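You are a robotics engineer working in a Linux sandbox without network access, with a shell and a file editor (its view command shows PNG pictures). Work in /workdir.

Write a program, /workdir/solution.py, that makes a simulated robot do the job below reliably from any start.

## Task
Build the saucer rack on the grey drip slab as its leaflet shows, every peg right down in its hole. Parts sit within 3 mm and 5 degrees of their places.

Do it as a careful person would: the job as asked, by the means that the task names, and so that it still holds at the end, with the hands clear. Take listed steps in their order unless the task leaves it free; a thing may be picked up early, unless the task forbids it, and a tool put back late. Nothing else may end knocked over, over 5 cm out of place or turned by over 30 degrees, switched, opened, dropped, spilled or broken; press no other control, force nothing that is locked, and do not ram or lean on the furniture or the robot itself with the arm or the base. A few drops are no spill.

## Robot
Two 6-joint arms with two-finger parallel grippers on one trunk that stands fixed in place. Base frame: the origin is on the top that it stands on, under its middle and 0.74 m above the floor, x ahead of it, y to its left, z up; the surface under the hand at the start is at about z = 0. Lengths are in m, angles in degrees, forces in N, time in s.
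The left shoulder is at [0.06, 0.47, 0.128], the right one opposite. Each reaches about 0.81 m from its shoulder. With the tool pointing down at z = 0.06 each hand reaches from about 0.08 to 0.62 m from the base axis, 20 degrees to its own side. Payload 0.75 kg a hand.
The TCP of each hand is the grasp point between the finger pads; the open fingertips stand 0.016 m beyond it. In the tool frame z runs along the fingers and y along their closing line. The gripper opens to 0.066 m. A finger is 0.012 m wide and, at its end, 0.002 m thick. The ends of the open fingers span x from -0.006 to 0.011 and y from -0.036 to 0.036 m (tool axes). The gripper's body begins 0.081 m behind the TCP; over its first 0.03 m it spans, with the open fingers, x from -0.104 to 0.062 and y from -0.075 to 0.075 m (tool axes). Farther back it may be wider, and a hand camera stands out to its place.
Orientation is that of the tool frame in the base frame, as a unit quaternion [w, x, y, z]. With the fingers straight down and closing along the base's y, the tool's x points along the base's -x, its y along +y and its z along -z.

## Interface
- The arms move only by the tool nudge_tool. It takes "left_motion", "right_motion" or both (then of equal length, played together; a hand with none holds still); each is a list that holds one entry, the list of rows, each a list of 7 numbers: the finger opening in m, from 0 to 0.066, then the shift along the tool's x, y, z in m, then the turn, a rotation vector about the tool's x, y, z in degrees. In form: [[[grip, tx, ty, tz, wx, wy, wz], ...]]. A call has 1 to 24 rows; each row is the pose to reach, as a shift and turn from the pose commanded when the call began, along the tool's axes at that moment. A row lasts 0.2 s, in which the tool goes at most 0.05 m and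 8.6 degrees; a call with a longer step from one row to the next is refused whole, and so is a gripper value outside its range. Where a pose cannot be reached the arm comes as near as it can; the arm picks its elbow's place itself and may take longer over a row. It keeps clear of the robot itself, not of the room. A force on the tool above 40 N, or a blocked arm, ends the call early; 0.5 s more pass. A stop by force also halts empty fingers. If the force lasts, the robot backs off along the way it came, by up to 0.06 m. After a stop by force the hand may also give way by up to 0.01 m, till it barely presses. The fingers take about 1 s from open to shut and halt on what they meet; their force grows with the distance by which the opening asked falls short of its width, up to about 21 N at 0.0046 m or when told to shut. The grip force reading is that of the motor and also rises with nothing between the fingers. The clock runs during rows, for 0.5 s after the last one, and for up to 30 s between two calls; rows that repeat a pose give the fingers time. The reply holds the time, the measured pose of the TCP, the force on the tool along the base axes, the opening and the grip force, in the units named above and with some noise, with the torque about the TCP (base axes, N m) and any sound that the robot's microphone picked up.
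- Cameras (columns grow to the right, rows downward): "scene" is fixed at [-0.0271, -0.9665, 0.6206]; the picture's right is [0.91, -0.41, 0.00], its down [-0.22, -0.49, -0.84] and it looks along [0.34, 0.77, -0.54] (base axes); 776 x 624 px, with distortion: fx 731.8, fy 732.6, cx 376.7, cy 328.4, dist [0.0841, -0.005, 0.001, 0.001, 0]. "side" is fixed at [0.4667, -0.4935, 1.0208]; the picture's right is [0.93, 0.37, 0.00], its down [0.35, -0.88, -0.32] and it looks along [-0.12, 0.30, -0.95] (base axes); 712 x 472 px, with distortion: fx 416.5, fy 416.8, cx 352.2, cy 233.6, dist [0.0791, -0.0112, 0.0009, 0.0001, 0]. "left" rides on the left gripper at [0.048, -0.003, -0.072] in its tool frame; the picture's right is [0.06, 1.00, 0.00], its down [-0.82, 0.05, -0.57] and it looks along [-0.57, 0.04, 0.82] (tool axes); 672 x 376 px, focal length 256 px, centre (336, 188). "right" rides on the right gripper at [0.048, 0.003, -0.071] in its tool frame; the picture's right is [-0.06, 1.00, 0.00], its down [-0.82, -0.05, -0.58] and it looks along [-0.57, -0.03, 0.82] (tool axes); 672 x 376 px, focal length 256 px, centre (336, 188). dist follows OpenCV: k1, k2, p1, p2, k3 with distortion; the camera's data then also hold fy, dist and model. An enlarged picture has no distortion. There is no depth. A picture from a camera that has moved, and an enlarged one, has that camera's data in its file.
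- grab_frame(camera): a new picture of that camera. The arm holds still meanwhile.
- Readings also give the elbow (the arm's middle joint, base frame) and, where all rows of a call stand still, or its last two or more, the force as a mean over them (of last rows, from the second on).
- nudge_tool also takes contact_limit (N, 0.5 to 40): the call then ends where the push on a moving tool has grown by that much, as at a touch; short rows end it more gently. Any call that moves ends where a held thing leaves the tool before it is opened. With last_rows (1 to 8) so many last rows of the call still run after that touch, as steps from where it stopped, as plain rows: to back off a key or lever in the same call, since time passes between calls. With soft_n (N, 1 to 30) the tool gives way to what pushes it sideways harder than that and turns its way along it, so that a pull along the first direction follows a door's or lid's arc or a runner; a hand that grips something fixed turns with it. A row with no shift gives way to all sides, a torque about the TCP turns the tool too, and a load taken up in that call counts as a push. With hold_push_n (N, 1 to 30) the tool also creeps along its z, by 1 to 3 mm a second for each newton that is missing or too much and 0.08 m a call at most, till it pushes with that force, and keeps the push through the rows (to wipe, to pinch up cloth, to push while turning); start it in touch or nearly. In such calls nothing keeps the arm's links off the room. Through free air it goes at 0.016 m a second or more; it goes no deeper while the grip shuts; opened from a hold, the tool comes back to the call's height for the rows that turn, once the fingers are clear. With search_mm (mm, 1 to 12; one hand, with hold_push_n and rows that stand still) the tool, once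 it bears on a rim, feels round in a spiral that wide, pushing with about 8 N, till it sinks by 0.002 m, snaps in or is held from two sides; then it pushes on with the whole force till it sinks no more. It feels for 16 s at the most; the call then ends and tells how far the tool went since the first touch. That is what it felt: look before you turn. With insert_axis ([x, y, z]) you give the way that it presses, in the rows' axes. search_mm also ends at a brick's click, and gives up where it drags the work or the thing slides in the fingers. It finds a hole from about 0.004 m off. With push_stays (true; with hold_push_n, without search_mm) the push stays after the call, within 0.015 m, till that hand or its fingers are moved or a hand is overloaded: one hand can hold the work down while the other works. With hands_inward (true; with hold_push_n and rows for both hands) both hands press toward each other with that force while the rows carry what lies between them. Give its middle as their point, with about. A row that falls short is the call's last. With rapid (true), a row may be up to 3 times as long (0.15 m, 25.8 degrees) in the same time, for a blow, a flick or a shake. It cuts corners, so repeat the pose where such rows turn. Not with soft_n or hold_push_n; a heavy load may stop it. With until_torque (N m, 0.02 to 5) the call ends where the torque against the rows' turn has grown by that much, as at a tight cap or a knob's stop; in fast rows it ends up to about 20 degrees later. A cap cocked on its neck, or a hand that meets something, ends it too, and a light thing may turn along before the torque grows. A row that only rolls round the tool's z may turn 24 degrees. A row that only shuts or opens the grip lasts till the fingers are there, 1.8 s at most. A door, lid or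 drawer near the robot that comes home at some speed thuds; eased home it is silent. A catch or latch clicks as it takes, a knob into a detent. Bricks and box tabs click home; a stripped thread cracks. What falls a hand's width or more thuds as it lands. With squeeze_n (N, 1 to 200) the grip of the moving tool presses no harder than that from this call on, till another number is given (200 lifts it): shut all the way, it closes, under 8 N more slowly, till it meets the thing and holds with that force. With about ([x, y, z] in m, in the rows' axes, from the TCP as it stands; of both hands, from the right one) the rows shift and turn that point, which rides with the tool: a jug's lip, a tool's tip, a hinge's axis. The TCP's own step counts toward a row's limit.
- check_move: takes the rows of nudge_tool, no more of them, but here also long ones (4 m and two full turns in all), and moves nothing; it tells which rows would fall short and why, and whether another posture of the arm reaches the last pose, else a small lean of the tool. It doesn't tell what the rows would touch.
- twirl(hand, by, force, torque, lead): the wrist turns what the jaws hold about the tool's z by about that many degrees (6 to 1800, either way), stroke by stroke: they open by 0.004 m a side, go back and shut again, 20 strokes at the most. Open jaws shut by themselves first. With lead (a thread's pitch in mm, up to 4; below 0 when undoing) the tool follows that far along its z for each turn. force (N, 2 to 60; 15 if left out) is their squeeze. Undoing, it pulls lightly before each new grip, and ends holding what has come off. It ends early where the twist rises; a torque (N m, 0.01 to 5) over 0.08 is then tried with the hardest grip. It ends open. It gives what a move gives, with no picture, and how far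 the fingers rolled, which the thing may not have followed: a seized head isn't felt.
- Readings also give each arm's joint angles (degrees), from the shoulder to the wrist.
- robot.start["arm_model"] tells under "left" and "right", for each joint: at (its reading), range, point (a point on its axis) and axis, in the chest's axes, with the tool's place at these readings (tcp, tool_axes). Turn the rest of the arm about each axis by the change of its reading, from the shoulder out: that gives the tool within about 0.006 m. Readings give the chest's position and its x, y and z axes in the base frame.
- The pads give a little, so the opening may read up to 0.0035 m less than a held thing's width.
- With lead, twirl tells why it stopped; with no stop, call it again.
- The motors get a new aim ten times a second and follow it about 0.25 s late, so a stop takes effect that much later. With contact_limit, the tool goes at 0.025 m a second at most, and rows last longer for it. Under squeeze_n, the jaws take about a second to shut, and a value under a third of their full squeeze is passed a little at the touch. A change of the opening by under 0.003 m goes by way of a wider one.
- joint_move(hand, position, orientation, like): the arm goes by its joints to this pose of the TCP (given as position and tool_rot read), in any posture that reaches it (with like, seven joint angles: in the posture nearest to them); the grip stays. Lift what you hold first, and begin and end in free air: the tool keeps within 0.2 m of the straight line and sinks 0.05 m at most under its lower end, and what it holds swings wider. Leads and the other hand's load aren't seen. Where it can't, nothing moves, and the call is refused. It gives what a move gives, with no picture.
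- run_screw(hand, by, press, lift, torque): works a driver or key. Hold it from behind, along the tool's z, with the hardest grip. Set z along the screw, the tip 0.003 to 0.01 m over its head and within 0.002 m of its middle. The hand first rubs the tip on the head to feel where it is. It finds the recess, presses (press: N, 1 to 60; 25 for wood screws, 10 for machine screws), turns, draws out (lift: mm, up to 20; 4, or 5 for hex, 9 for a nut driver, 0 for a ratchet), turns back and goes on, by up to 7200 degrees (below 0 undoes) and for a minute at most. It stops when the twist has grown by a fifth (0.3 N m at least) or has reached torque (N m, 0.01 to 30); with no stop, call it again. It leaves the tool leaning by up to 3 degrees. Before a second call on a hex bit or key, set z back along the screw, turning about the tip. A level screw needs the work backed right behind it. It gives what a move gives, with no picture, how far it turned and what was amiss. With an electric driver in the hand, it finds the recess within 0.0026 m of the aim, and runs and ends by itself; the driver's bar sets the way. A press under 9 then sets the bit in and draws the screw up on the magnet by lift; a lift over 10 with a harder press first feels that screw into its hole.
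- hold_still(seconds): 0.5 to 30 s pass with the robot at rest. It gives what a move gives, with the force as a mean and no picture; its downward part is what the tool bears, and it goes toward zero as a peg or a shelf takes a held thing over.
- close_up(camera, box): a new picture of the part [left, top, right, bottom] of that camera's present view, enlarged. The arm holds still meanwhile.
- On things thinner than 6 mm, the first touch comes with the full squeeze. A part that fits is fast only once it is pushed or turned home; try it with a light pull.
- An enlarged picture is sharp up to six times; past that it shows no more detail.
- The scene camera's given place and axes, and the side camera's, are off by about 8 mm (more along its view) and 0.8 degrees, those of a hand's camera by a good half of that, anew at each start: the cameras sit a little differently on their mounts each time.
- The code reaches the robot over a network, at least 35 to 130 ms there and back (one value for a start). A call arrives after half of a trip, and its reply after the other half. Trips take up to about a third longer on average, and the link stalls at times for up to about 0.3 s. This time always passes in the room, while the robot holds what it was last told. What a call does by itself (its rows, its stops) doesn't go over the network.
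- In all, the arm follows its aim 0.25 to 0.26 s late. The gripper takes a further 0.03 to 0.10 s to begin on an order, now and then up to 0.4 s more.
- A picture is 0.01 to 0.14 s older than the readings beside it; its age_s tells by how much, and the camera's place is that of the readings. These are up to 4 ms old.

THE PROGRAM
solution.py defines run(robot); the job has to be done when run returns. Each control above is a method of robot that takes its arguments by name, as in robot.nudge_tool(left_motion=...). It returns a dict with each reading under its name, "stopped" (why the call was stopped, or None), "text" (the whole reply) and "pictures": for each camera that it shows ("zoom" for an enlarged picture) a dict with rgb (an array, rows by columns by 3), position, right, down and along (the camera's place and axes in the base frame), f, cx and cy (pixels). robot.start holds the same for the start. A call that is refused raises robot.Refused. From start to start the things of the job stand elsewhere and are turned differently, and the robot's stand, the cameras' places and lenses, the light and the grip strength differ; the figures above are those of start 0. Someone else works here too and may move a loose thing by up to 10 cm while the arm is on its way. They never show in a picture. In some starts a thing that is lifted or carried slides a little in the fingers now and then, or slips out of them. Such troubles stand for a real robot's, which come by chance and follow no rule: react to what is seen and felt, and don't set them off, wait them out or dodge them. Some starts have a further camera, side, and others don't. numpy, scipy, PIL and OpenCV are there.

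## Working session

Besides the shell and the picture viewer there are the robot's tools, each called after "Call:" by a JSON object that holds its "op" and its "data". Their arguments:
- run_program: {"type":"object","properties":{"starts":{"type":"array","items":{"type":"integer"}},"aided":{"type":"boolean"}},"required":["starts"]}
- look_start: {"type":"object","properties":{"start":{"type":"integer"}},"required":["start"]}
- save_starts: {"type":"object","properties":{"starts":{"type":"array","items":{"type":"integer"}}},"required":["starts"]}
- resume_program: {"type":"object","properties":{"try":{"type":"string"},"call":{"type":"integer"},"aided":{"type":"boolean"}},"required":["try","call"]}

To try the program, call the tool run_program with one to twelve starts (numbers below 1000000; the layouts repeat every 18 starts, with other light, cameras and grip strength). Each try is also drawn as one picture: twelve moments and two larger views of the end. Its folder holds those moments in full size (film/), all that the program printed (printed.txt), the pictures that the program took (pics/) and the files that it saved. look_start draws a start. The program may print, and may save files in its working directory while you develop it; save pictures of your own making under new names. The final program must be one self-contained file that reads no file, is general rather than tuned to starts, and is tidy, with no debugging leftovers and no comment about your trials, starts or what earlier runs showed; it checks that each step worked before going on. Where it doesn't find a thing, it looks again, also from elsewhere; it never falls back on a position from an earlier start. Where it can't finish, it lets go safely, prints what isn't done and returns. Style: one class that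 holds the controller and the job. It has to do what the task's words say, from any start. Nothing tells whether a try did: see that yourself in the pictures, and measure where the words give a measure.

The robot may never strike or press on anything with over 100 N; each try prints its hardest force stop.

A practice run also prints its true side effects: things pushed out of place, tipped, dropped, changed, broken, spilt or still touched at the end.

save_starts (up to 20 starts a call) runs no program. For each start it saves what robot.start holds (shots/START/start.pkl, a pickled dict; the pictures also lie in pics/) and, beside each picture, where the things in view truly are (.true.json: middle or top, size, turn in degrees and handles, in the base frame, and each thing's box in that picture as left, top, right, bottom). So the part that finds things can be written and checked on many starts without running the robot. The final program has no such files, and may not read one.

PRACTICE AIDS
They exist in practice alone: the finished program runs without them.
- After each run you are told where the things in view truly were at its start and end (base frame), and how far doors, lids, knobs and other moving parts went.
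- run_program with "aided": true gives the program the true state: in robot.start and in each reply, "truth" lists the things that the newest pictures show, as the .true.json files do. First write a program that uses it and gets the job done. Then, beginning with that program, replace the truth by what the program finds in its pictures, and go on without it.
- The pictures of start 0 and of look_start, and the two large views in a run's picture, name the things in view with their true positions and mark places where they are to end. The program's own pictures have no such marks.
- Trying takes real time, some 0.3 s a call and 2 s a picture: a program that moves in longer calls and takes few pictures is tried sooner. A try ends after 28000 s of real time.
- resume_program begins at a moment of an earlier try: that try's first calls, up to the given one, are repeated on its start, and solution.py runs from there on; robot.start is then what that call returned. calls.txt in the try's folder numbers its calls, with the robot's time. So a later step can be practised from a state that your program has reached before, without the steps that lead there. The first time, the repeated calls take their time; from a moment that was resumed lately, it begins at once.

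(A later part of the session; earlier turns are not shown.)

View /workdir/runs/007_start2/film.png

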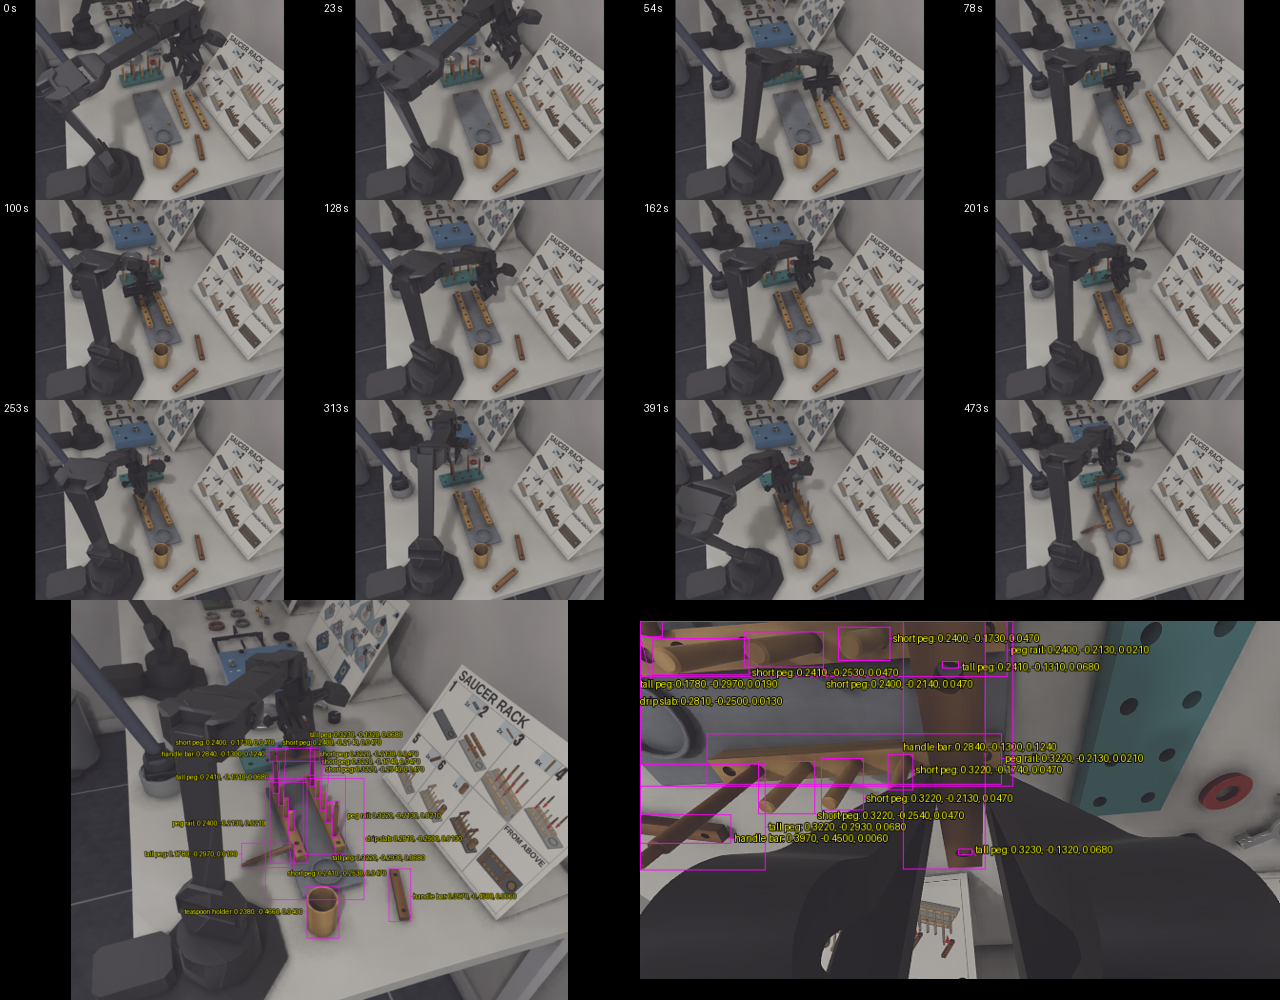

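```bash
cd /workdir && wc -l src/*.py dev/*.py && cat src/a_base.py
```

```text
  615 src/a_base.py
  180 src/b_class.py
  109 src/c_see.py
   73 src/d_find.py
  114 src/e_plan.py
  151 src/f_job.py
   22 dev/ana1.py
   18 dev/ana2.py
   10 dev/ana3.py
   22 dev/cover.py
   26 dev/det1.py
   59 dev/full.py
   30 dev/off.py
   50 dev/plan1.py
   21 dev/rec.py
   25 dev/t1.py
   25 dev/t2.py
 1550 total
"""Builds the saucer rack: rails, short pegs, tall pegs, handle bars, teaspoon holder.

The hand camera's pictures are matched with edge models of the parts. One Kalman filter holds the
poses of all parts and the calibration of the arms, so every move is planned in the true frame.
Poses are 4 x 4 matrices, lengths are in metres and angles in radians.
"""
from functools import cache
from itertools import combinations
from types import SimpleNamespace as Record

import cv2
import numpy as np
from scipy.spatial import ConvexHull
from scipy.spatial.transform import Rotation

MM = 0.001
DEG = np.pi / 180
UP = np.array([0.0, 0.0, 1.0])

# Kinds of edge: outlines of wood, of the slab and of the peg holder, rims of holes, fingers.
WOOD, SLATE, TEAL, HOLE, DARK = range(5)
# By how many pixels each kind of edge seems to lie outside its true place.
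EDGE_BIAS = np.array([-0.2, -0.2, -0.45, -0.23, 0.0])
# What one picture cannot tell about a part: shift, turn and a common offset of its edges in pixels.
MODEL_ERROR = np.array([0.1 * MM] * 3 + [0.05 * DEG] * 3 + [0.15])

# The rack, in the slab's frame (x towards the ring). A part's origin is the middle of its underside.
SLAB_TOP = 12 * MM
PIN_TOP = 26 * MM
RAIL_X, RAIL_Y = -36 * MM, 40 * MM
PIN_X = 103 * MM
RAIL_TOP = 18 * MM
RING_X, RING_TOP = 116 * MM, 18 * MM
SHORT_HOLES = (-40 * MM, 0.0, 40 * MM)
TALL_HOLES = (-80 * MM, 80 * MM)
SHOULDER, TALL_TOP = 100 * MM, 112 * MM
HOLDER_TOP, HOLDER_FLOOR = 22 * MM, 6 * MM
HOLDER_HOLES = [(44 * MM * i, 22 * MM * j) for i in range(-2, 3) for j in (-1, 1)]

# boxes: (low corner, high corner); rods: (x, y, foot, top, radius, chamfer below, chamfer above);
# holes: (x, z, radius); all in mm.
SHAPES = {
    "slab": Record(edge=SLATE, boxes=[((-157.75, -61.65, 2.3), (157.75, 61.65, 10.05))], holes=[],
                   rods=[(x, y, 12, 26, 4, 0, 1.1) for x in (-139, 67) for y in (-40, 40)]),
    "holder": Record(edge=TEAL, boxes=[((-106, -39.9, 0), (106, 39.9, 21.8))], rods=[], holes=[]),
    "rail": Record(edge=WOOD, boxes=[((-114, -11.05, 0), (114, 11.05, 17.85))], rods=[],
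                   holes=[(x, 17.85, 5.45) for x in (-80, -40, 0, 40, 80)]
                   + [(x, 17.85, 4.65) for x in (-103, 103)]),
    "bar": Record(edge=WOOD, boxes=[((-53.75, -8.65, 0.2), (53.75, 8.65, 11.8))], rods=[],
                  holes=[(x, 12, 4) for x in (-40, 40)]),
    "short peg": Record(edge=WOOD, boxes=[], holes=[], rods=[(0, 0, 0, 70, 5, 1.4, 1.4)]),
    "tall peg": Record(edge=WOOD, boxes=[], holes=[],
                       rods=[(0, 0, 0, 100, 5, 1.4, 0.5), (0, 0, 100, 112, 3, 0, 1.2)]),
    "cup": Record(edge=WOOD, boxes=[], holes=[], rods=[(0, 0, 0, 80, 27, 0.5, 1.0)]),
}

# The hand in the tool frame, in mm. For a finger, y counts outwards from its gripping face.
OPEN = 0.066
FINGER_EDGES = [((7.15, 2.83, 16), (12.0, 11.8, -6.5), (1, 1, 0)),
                ((7.15, -0.08, 16), (-2.4, -0.11, 16), (0, -1, 1)),
                ((-2.4, -0.11, 16), (-15.8, 3.63, -20.8), (-1, -1, 0))]
FINGER_HULLS = [
    [(7.2, 0, 16), (7.2, 2.9, 16), (-2.4, 0, 16), (-2.4, 2.9, 16), (16, 4, -25), (16, 19.2, -25),
     (-19.2, 4.5, -30), (-19.2, 21, -30)],
    [(16, 4, -25), (16, 22, -25), (22, 5, -33), (22, 24, -33), (27, 6, -42), (27, 26, -42),
     (25, 7, -55), (25, 26, -55), (-19.2, 4.5, -30), (-19.2, 22, -30), (-32, 7, -60), (-32, 26, -60)]]
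HAND_BOXES = [((-34, -58, -82), (22, 58, -58)), ((-36, -76, -130), (22, 76, -76)),
              ((-108, -26, -165), (-30, 26, -80)), ((20, -13, -94), (66, 16, -62)),
              ((-38, -38, -235), (38, 38, -130))]
PAD = np.array([2, 0, 11]) * MM
CAMERA_SPOT = np.array([48, 0, -71]) * MM

# How the parts are gripped: their width, how far a part sinks onto its seat, and the points to hold.
HANDLING = {
    "rail": Record(width=22 * MM, depth=14 * MM, points=[(x, 0, 9) for x in (0, 20, -20, 45, -45)]),
    "short peg": Record(width=10 * MM, depth=18 * MM, points=[(0, 0, 56), (0, 0, 63), (0, 0, 46)]),
    "tall peg": Record(width=10 * MM, depth=18 * MM, points=[(0, 0, 78), (0, 0, 92), (0, 0, 60)]),
    "bar": Record(width=18 * MM, depth=12 * MM, points=[(x, 0, 7.5) for x in (0, 15, -15)]),
    "cup": Record(width=54 * MM, depth=6 * MM, points=[(0, 0, 62)]),
}
PITCHES = np.array([0, 10, -10, 18, -18, 25, -25, 32, 38, -35, 45, -45, 55]) * DEG

# How far each joint trails its aim through friction, before it is learnt, and the play of the tool.
DEAD_BAND = np.array([0.27, 0.55, 0.45, 0.13, 0.08, 0.25]) * DEG
ARM_PLAY = np.array([0.4 * MM] * 3 + [0.12 * DEG] * 3)

# Standard deviations of a part's pose: just found on the table, and standing in a hole.
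ON_TABLE = np.array([5 * MM, 5 * MM, 0.05 * MM, 0.02 * DEG, 0.02 * DEG, 3 * DEG])
IN_HOLE = np.array([0.3 * MM, 0.3 * MM, 0.2 * MM, 0.2 * DEG, 0.2 * DEG, 0.0])
IN_HAND = np.array([1.0 * MM, 0.7 * MM, 0.7 * MM, 1.5 * DEG, 1.5 * DEG, 0.7 * DEG])
SLIP = np.array([1.5 * MM, 0.1 * MM, 1.5 * MM, 0.3 * DEG, 2 * DEG, 0.2 * DEG])

# Where the right hand looks from at first: x, y, z, then yaw and pitch in degrees.
SURVEY = [(0.24, -0.21, 0.31, 0, 3), (0.22, -0.05, 0.28, 20, 12), (0.33, -0.04, 0.27, 60, 20),
          (0.28, -0.15, 0.27, 90, 10), (0.22, -0.30, 0.28, 90, 0), (0.38, -0.14, 0.27, 0, 15),
          (0.38, -0.30, 0.30, 0, 12), (0.42, -0.48, 0.30, 0, 10), (0.27, -0.33, 0.30, -90, 0),
          (0.27, -0.47, 0.30, 0, 0), (0.17, -0.22, 0.30, 0, -15)]

# The part of the table that is searched, as a grid of points.
CELL = 2 * MM
CELLS = np.moveaxis(np.mgrid[0:0.72:CELL, -0.7:0.3:CELL, 0:1], 0, -1)[:, :, 0]


# ---------------------------------------------------------------- poses

def turn(vector):
    """The rotation matrix of a rotation vector."""
    return cv2.Rodrigues(np.asarray(vector, float))[0]


def nearest_rotation(matrix):
    return Rotation.from_matrix(matrix).as_matrix()


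def pose(position=(0, 0, 0), rotation=None):
    result = np.eye(4)
    result[:3, 3] = position
    if rotation is not None:
        result[:3, :3] = rotation
    return result


def flat(x, y, z=0.0, yaw=0.0):
    """An upright pose."""
    return pose((x, y, z), turn(yaw * UP))


def inverse(frame):
    return pose(-frame[:3, :3].T @ frame[:3, 3], frame[:3, :3].T)


def apply(frame, points):
    return np.asarray(points) @ frame[:3, :3].T + frame[:3, 3]


def shifted(frame, shift):
    return pose(frame[:3, 3] + shift, frame[:3, :3])


def from_step(step):
    """The pose given by a shift and a rotation vector."""
    return pose(step[:3], turn(step[3:]))


def to_step(frame):
    return np.r_[frame[:3, 3], Rotation.from_matrix(frame[:3, :3]).as_rotvec()]


def adjoint(frame):
    """Turns a small step in a frame's own axes into a shift of the world's origin and a turn."""
    result = np.kron(np.eye(2), frame[:3, :3])
    result[:3, 3:] = np.cross(frame[:3, 3], frame[:3, :3].T).T
    return result


def between(start, end, share):
    return start @ from_step(share * to_step(inverse(start) @ end))


def apart(first, second):
    """The distance and the angle between two poses."""
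    step = to_step(inverse(first) @ second)
    return np.linalg.norm(step[:3]), np.linalg.norm(step[3:])


def heading(frame):
    return np.arctan2(frame[1, 0], frame[0, 0])


def lean_of(frame):
    return np.arccos(np.clip(frame[2, 2], -1, 1))


def pointing_down(yaw, pitch=0.0, roll=0.0):
    """A tool orientation. The camera looks towards yaw; a positive pitch swings the fingers that way."""
    return turn(yaw * UP) @ np.diag([-1.0, 1.0, -1.0]) @ turn([0, -pitch, 0]) @ turn([roll, 0, 0])


def spread(shift, angle):
    """Six standard deviations from shifts in mm and angles in degrees (each one value or three)."""
    return np.r_[np.broadcast_to(shift, 3) * MM, np.broadcast_to(angle, 3) * DEG]


# ---------------------------------------------------------------- kinematics

def forward(arm, joints):
    """The tool's pose relative to the shoulder, and the direction and a point of each joint axis."""
    links = (0 * UP, arm.upper, 0 * UP, arm.fore * UP, 0 * UP, arm.hand * UP)
    rotation, point, axes, points = np.eye(3), np.zeros(3), [], []
    for angle, axis, link in zip(joints, np.eye(3)[[2, 1, 1, 2, 1, 2]], links):
        axes.append(rotation @ axis)
        points.append(point)
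        rotation = rotation @ turn(angle * axis)
        point = point + rotation @ link
    return pose(point, rotation), np.array(axes), np.array(points)


def backward(arm, tool):
    """The elbow-up joint angles for a tool pose relative to the shoulder, or None if too far."""
    wrist = tool[:3, 3] - arm.hand * tool[:3, 2]
    upper, span = np.linalg.norm(arm.upper), np.linalg.norm(wrist)
    cosine = (span ** 2 - upper ** 2 - arm.fore ** 2) / (2 * upper * arm.fore)
    if abs(cosine) > 1:
        return None
    bend, crank = np.arccos(cosine), np.arctan2(arm.upper[0], arm.upper[2])
    waist = np.arctan2(wrist[1], wrist[0])
    shoulder = (np.arctan2(np.hypot(wrist[0], wrist[1]), wrist[2]) - crank
                - np.arctan2(arm.fore * np.sin(bend), upper + arm.fore * cosine))
    rest = (turn(waist * UP) @ turn([0, shoulder + bend + crank, 0])).T @ tool[:3, :3]
    return np.array([waist, shoulder, bend + crank, np.arctan2(rest[1, 2], rest[0, 2]),
                     np.arccos(np.clip(rest[2, 2], -1, 1)), np.arctan2(rest[2, 1], -rest[2, 0])])


def row_lengths(path, tool_of):
    """The length of each step of a joint path, as a share of the longest row that the robot takes."""
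    tools = [tool_of(joints) for joints in path]
    return np.array([np.max(np.divide(apart(a, b), (0.048, 8.3 * DEG))) for a, b in zip(tools, tools[1:])])


def paced(path, tool_of, speed):
    """Joint positions along a path, one for each row, easing in and out. Speed 1 is nearly the top."""
    along = np.r_[0, np.cumsum(row_lengths(path, tool_of) + 1e-9)]
    rows = np.arange(int(along[-1] / (0.85 * speed)) + 3) + 1
< truncated lines 274-366 >
...array(high) * MM - shrink - eye) / rays
        near, far = np.minimum(a, b).max(1), np.maximum(a, b).min(1)
        first = np.where((near < far) & (far > 0), np.minimum(first, near), first)
    for rod in shape.rods:
        x, y, foot, top, radius, below, above = np.array(rod) * MM
        offset = eye[:2] - (x, y)
        a, b = (rays[:, :2] ** 2).sum(1), rays[:, :2] @ offset
        square = b * b - a * (offset @ offset - (radius - shrink) ** 2)
        root = np.sqrt(np.maximum(square, 0))
        low = (foot + (max(shrink, below) if below else 0) - eye[2]) / rays[:, 2]
        high = (top - max(shrink, above) - eye[2]) / rays[:, 2]
        near = np.maximum((-b - root) / a, np.minimum(low, high))
        far = np.minimum((-b + root) / a, np.maximum(low, high))
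        first = np.where((square > 0) & (near < far) & (far > 0), np.minimum(first, near), first)
    return first


def finger_points(points, gap, side):
    return (np.array(points) * MM + [0, gap / 2, 0]) * [1, side, 1]


# ---------------------------------------------------------------- pictures

def table_white(rgb):
    """The colour of the white table top, taken from the bright quarter of a picture."""
    pixels = rgb.reshape(-1, 3)[::5].astype(float)
    brightness = pixels.sum(1)
    return np.median(pixels[brightness >= np.percentile(brightness, 75)], 0)


def camera_pose(picture):
    axes = np.array([picture["right"], picture["down"], picture["along"]]).T
    return pose(picture["position"], nearest_rotation(axes))


def make_view(picture, white):
    """A picture as three channels: warmth (red less blue), greenness and brightness."""
    rgb = cv2.GaussianBlur(picture["rgb"].astype(np.float32), (0, 0), 0.7) / np.float32(white)
    channels = np.dstack([rgb[..., 0] - rgb[..., 2], rgb[..., 1] - rgb[..., 0], rgb.mean(2)])
    return Record(channels=channels, focal=picture["f"], size=np.array(rgb.shape[1::-1]),
                  centre=np.array([picture["cx"], picture["cy"]]) - 0.5)


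def colour_mask(view, colour):
    """Where a view shows wood, the slab's grey or the holder's teal."""
    warm, green, light = np.moveaxis(view.channels, 2, 0)
    if colour == WOOD:
        return (warm > np.clip(light - 0.2, 0.06, 0.25) * light) & (green + 0.85 * warm > -0.01)
    if colour == SLATE:
        return (warm < -0.07 * light) & (warm > -0.35 * light) & (light > 0.27) & (green < 0.06)
    return (green > 0.12 * light) & (warm < 0.1 * light) & (-warm < 1.4 * green)


def project(view, points):
    return view.centre + view.focal * points[..., :2] / np.maximum(points[..., 2:], MM)


def inside(view, pixels, border):
    return ((pixels > border) & (pixels < view.size - 1 - border)).all(-1)


def sample(image, pixels):
    pixels = pixels.astype(np.float32)
    return cv2.remap(image, pixels[..., 0], pixels[..., 1], cv2.INTER_LINEAR,
                     borderMode=cv2.BORDER_REPLICATE)


def edge_normals(view, points, tangents, outward):
    """The pixels of edge samples given in the camera frame, and their outward normals."""
    pixels = project(view, points)
    normals = (project(view, points + 1e-4 * tangents) - pixels)[:, ::-1] * [1, -1]
    normals /= np.linalg.norm(normals, axis=1, keepdims=True) + 1e-12
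    way = (normals * (project(view, points + 1e-4 * outward) - pixels)).sum(1)
    return pixels, normals * np.where(way < 0, -1, 1)[:, None]


def pixel_slopes(view, points, normals):
    """How far a sample moves along its normal for each metre that it moves in the camera frame."""
    depth = points[:, 2:]
    return view.focal / depth * np.c_[normals, -(normals * points[:, :2]).sum(1) / depth[:, 0]]


def find_edges(view, pixels, normals, kinds, reach):
    """Along each normal: the offset of the best edge of its kind, and its strength from 0 to 1."""
    half = int(np.ceil(np.max(reach))) + 4
    steps = np.arange(-half, half + 1.0)
    kinds, reach = kinds[:, None], np.reshape(reach, (-1, 1))
    aside = normals[:, ::-1] * [1, -1] * np.select([kinds == SLATE, kinds == HOLE], [3.0, 0.4], 1.0)
    lines = pixels[:, None] + steps[:, None] * normals[:, None]
    warm, green, light = np.moveaxis(
        sum(sample(view.channels, lines + k * aside[:, None]) for k in (-1, 0, 1)) / 3, 2, 0)
    cases = [kinds == WOOD, kinds == SLATE, kinds == TEAL]
    signal = np.select(cases, [warm / 0.1, -warm / 0.06, green / 0.07], -light / 0.12)
    fall = signal[:, 2:-4] - signal[:, 4:-2]
    fall = np.where(kinds == SLATE, (fall + signal[:, 1:-5] - signal[:, 5:-1]) / 2, fall)
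    hue_in, hue_out = (warm / light)[:, :-6], (warm / light)[:, 6:]
    light_in, green_in = light[:, :-6], green[:, :-6]
    likely = np.select(
        cases + [kinds == HOLE],
        [(hue_in > 0.15) & (hue_out < 0.6 * hue_in),
         (hue_in < -0.06) & (hue_out > -0.07) & (hue_out < 0.12) & (light_in > 0.33) & (green_in < 0.06),
         (green_in > 0.12 * light_in) & (hue_out < 0.15), hue_out > 0.2],
        (light_in < 0.5) & (hue_in < 0.1))
    steps = steps[3:-3]
    peak = np.zeros(fall.shape, bool)
    peak[:, 1:-1] = (fall[:, 1:-1] >= fall[:, :-2]) & (fall[:, 1:-1] > fall[:, 2:])
    score = np.where(peak & likely & (fall > 0.25) & (np.abs(steps) <= reach + 0.5),
                     np.minimum(fall, 1.5 + 0.1 * fall) * np.exp(-0.5 * (steps / reach) ** 2), 0)
    rows, best = np.arange(len(pixels)), np.clip(score.argmax(1), 1, len(steps) - 2)
    a, b, c = fall[rows, best - 1], fall[rows, best], fall[rows, best + 1]
    offsets = steps[best] + np.clip(0.5 * (a - c) / np.minimum(a - 2 * b + c, -1e-6), -0.5, 0.5)
    return offsets, np.where(score[rows, best] > 0, np.minimum(b, 1.0), 0.0)


def match_score(matched, kinds):
    """The share of a part's edges that were found, taking outline and holes each on their own."""
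    groups = [matched[group] for group in (kinds == HOLE, kinds != HOLE) if group.sum() >= 12]
    return min(group.mean() for group in groups) if groups else None


def finger_mask(view, mount, gap):
    """The pixels that the fingers cover, with a margin."""
    mask = np.zeros(view.size[::-1], np.uint8)
    for side in (-1, 1):
        for hull in FINGER_HULLS:
            pixels = project(view, apply(inverse(mount), finger_points(hull, gap, side)))
            cv2.fillConvexPoly(mask, cv2.convexHull(np.clip(pixels, -9e3, 9e3).astype(np.int32)), 1)
    width = 2 * int(3 + view.focal / 130) + 1
    return cv2.dilate(mask, np.ones((width, width), np.uint8)) > 0


def fit_mount(view, given, gap):
    """The camera's true pose on the hand, from the fingers' outlines, and the share of them found."""
    pieces = []
    for side in (-1, 1):
        for (start, end, out), count in zip(FINGER_EDGES, (24, 8, 24)):
            start, end = finger_points([start, end], gap, side)
            margin = 2 * MM / np.linalg.norm(end - start)
            pieces.append((np.linspace(start, end, 101)[np.linspace(100 * margin, 100 - 100 * margin,
                                                                    count).astype(int)],
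                           np.tile(end - start, (count, 1)), np.tile(out, (count, 1)) * [1, side, 1]))
    points, tangents, outward = (np.concatenate(column) for column in zip(*pieces))

    def seen_from(mount):
        local = apply(inverse(mount), points)
        return (local, *edge_normals(view, local, tangents @ mount[:3, :3], outward @ mount[:3, :3]))

    local, _, normals = seen_from(given)
    shifts = np.mgrid[-12:13:1.5, -12:13:1.5, -15:16:3].reshape(3, -1).T * MM
    pixels = project(view, local - (shifts @ given[:3, :3])[:, None])
    light = np.clip(view.channels[..., 2], 0.3, 0.55)
    contrast = sum(sample(light, pixels + d * normals) - sample(light, pixels - d * normals) for d in (3, 6))
    step = np.r_[shifts[contrast.sum(1).argmax()] @ given[:3, :3], 0, 0, 0]
    for reach in (10, 7, 4, 3, 2, 2):
        local, pixels, normals = seen_from(given @ from_step(step))
        offsets, strength = find_edges(view, pixels, normals, np.full(len(pixels), DARK), reach)
        slopes = pixel_slopes(view, local, normals)
        jacobian = -np.c_[slopes, np.cross(local, slopes)]
        weighted = jacobian.T * strength / (1 + (3 * offsets / reach) ** 2) / 0.3 ** 2
        prior = np.diag(spread(5, 0.35) ** -2.0)
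        step += np.linalg.solve(weighted @ jacobian + prior, weighted @ offsets - prior @ step)
    return given @ from_step(step), np.mean((strength > 0) & (np.abs(offsets) < 1))


# ---------------------------------------------------------------- maps of the table

def beyond_footprint(kind, points):
    """How far points, given in a part's frame, lie outside the area that it stands on."""
    half = bounds(kind)[1][:2]
    if SHAPES[kind].boxes:
        return (np.abs(points[..., :2]) - half).max(-1)
    return np.linalg.norm(points[..., :2], axis=-1) - half[0]


def best_footprint(share, kind):
    """The place on a map that a part's footprint fits best, and the contrast with its surroundings."""
    size = int(np.linalg.norm(bounds(kind)[1][:2]) / CELL) + 6
    offsets = np.moveaxis(np.mgrid[-size:size + 1, -size:size + 1], 0, -1) * CELL
    best = (-np.inf, None)
    for yaw in np.arange(0, np.pi, 2.5 * DEG) if SHAPES[kind].boxes else [0.0]:
        beyond = beyond_footprint(kind, offsets @ turn(yaw * UP)[:2, :2])
        inner, ring = beyond < 0, (beyond > 3 * MM) & (beyond < 10 * MM)
        kernel = np.float32(inner / inner.sum() - 0.7 * ring / ring.sum())
        scores = cv2.filter2D(np.float32(share), -1, kernel, borderType=cv2.BORDER_CONSTANT)
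        if scores.max() > best[0]:
            best = scores.max(), flat(*CELLS[np.unravel_index(scores.argmax(), scores.shape)][:2], 0, yaw)
    return best


def triangulate(first, second):
    """The points in the room where the features of two views agree."""
    pairs = cv2.BFMatcher().knnMatch(first.codes, second.codes, k=2)
    best = np.array([(a.queryIdx, a.trainIdx) for a, b in pairs if a.distance < 0.8 * b.distance], int)
    a, b = first.rays[best.reshape(-1, 2)[:, 0]], second.rays[best.reshape(-1, 2)[:, 1]]
    normal, baseline = np.cross(a, b), second.eye - first.eye
    sine = np.linalg.norm(normal, axis=1) + 1e-9
    depth = (np.cross(baseline, b) * normal).sum(1) / sine ** 2
    good = (sine > 0.15) & (np.abs(normal @ baseline) < 2.5 * MM * sine) & (depth > 0.1) & (depth < 0.7)
    return first.eye + a[good] * depth[good, None]


def leaning_card(points):
    """The corners of a solid around the leaning card that most of these points lie on, or None."""
    terms = np.c_[np.ones(len(points)), points[:, 1:]]
    trios = np.random.default_rng(0).integers(len(points), size=(400, 3))
    planes = (np.linalg.pinv(terms[trios]) @ points[trios, :1])[..., 0]
    near = (np.abs(planes @ terms.T - points[:, 0]) < 3 * MM) & (np.abs(planes[:, 2:] - 0.7) < 0.6)
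    on_card = near[near.sum(1).argmax()]
    if on_card.sum() < 12:
        return None
    plane = np.linalg.lstsq(terms[on_card], points[on_card, 0], rcond=None)[0]
    low, high = points[on_card].min(0) - 0.025, points[on_card].max(0) + 0.025
    return np.array([(x, y, z) for y in (low[1], high[1]) for z in (0, max(high[2], 0.2))
                     for x in (plane @ (1, y, z), high[0] + 0.2)])


# ---------------------------------------------------------------- solids

def solid(corners):
    """A convex solid as the planes of its faces and points along its edges."""
    hull = ConvexHull(corners)
    edges = {tuple(sorted(np.delete(face, k)))
             for index, face in enumerate(hull.simplices) for k in range(3)
             if hull.equations[index, :3] @ hull.equations[hull.neighbors[index, k], :3] < 0.999}
    points = [np.linspace(a, b, 2 + int(np.linalg.norm(b - a) / (8 * MM))) for a, b in hull.points[list(edges)]]
    return Record(planes=np.unique(hull.equations.round(5), axis=0),
                  points=np.unique(np.concatenate(points).round(5), axis=0))


def block(low, high):
    return [(x, y, z) for x in (low[0], high[0]) for y in (low[1], high[1]) for z in (low[2], high[2])]


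def prism(x, y, foot, top, radius, sides=8):
    rim = circle(np.array([x, y, 0.0]), radius / np.cos(np.pi / sides), sides, WOOD)[0]
    return np.r_[rim + foot * UP, rim + top * UP]


@cache
def part_solids(kind):
    shape = SHAPES[kind]
    corners = [block(*box) for box in shape.boxes]
    corners += [prism(*rod[:5], sides=16 if rod[4] > 10 else 8) for rod in shape.rods]
    if kind == "slab":
        corners = [block((-158, -62, 0), (158, 62, 12)), *corners[1:], prism(RING_X / MM, 0, 12, 18, 32)]
    return [solid(np.array(points) * MM) for points in corners]


@cache
def hand_solids(gap_mm):
    return ([solid(finger_points(hull, gap_mm * MM, side)) for side in (-1, 1) for hull in FINGER_HULLS]
            + [solid(np.array(block(*box)) * MM) for box in HAND_BOXES])


def joined(placed):
    """One body made of (pose, solids) pairs."""
    planes = [piece.planes @ inverse(frame) for frame, pieces in placed for piece in pieces]
    return Record(planes=np.concatenate(planes), starts=np.cumsum([0] + [len(rows) for rows in planes[:-1]]),
                  points=np.concatenate([apply(frame, piece.points) for frame, pieces in placed
                                         for piece in pieces]))


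def nearest(body, points):
    """A lower bound for the distance of points from a body; negative for a point inside it."""
    heights = body.planes[:, :3] @ points.T + body.planes[:, 3:]
    return np.maximum.reduceat(heights, body.starts).min(initial=np.inf)


def clearance(hand, tool, room):
    """The gap between a body that rides on the tool and the room, at a pose of the tool."""
    own, others = apply(tool, hand.points), apply(inverse(tool), room.points)
    close = ((others > hand.points.min(0) - 0.03) & (others < hand.points.max(0) + 0.03)).all(1)
    lowest = own[np.argsort(own[:, 2])[:250]]
    return min(nearest(hand, others[close]), nearest(room, lowest), lowest[0, 2] + 4 * MM)


# ---------------------------------------------------------------- grips

def opening(kind):
    return min(HANDLING[kind].width + 12 * MM, OPEN)


def twins(kind, place):
    """The poses in which a part looks the same as at place."""
    return [place @ flat(0, 0, 0, yaw) for yaw in np.arange(0, 360, 180 if SHAPES[kind].boxes else 15) * DEG]


@cache
def holds(kind):
    """The tool's possible poses in a part's frame, with their costs, cheapest first."""
    result = []
    for rank, point in enumerate(np.array(HANDLING[kind].points) * MM):
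        for pitch in PITCHES:
            hold = pose(point - pointing_down(0, pitch) @ PAD, pointing_down(0, pitch))
            cost = 0.3 * rank + 2 * abs(pitch)
            if "peg" in kind:
                foot = inverse(hold)[:3, 3] - CAMERA_SPOT
                cost += 3 * (pitch < 0) + 3 * (np.arctan2(-foot[0], foot[2]) < 4 * DEG)
            result.append((cost, hold))
    return sorted(result, key=lambda pair: pair[0])
```

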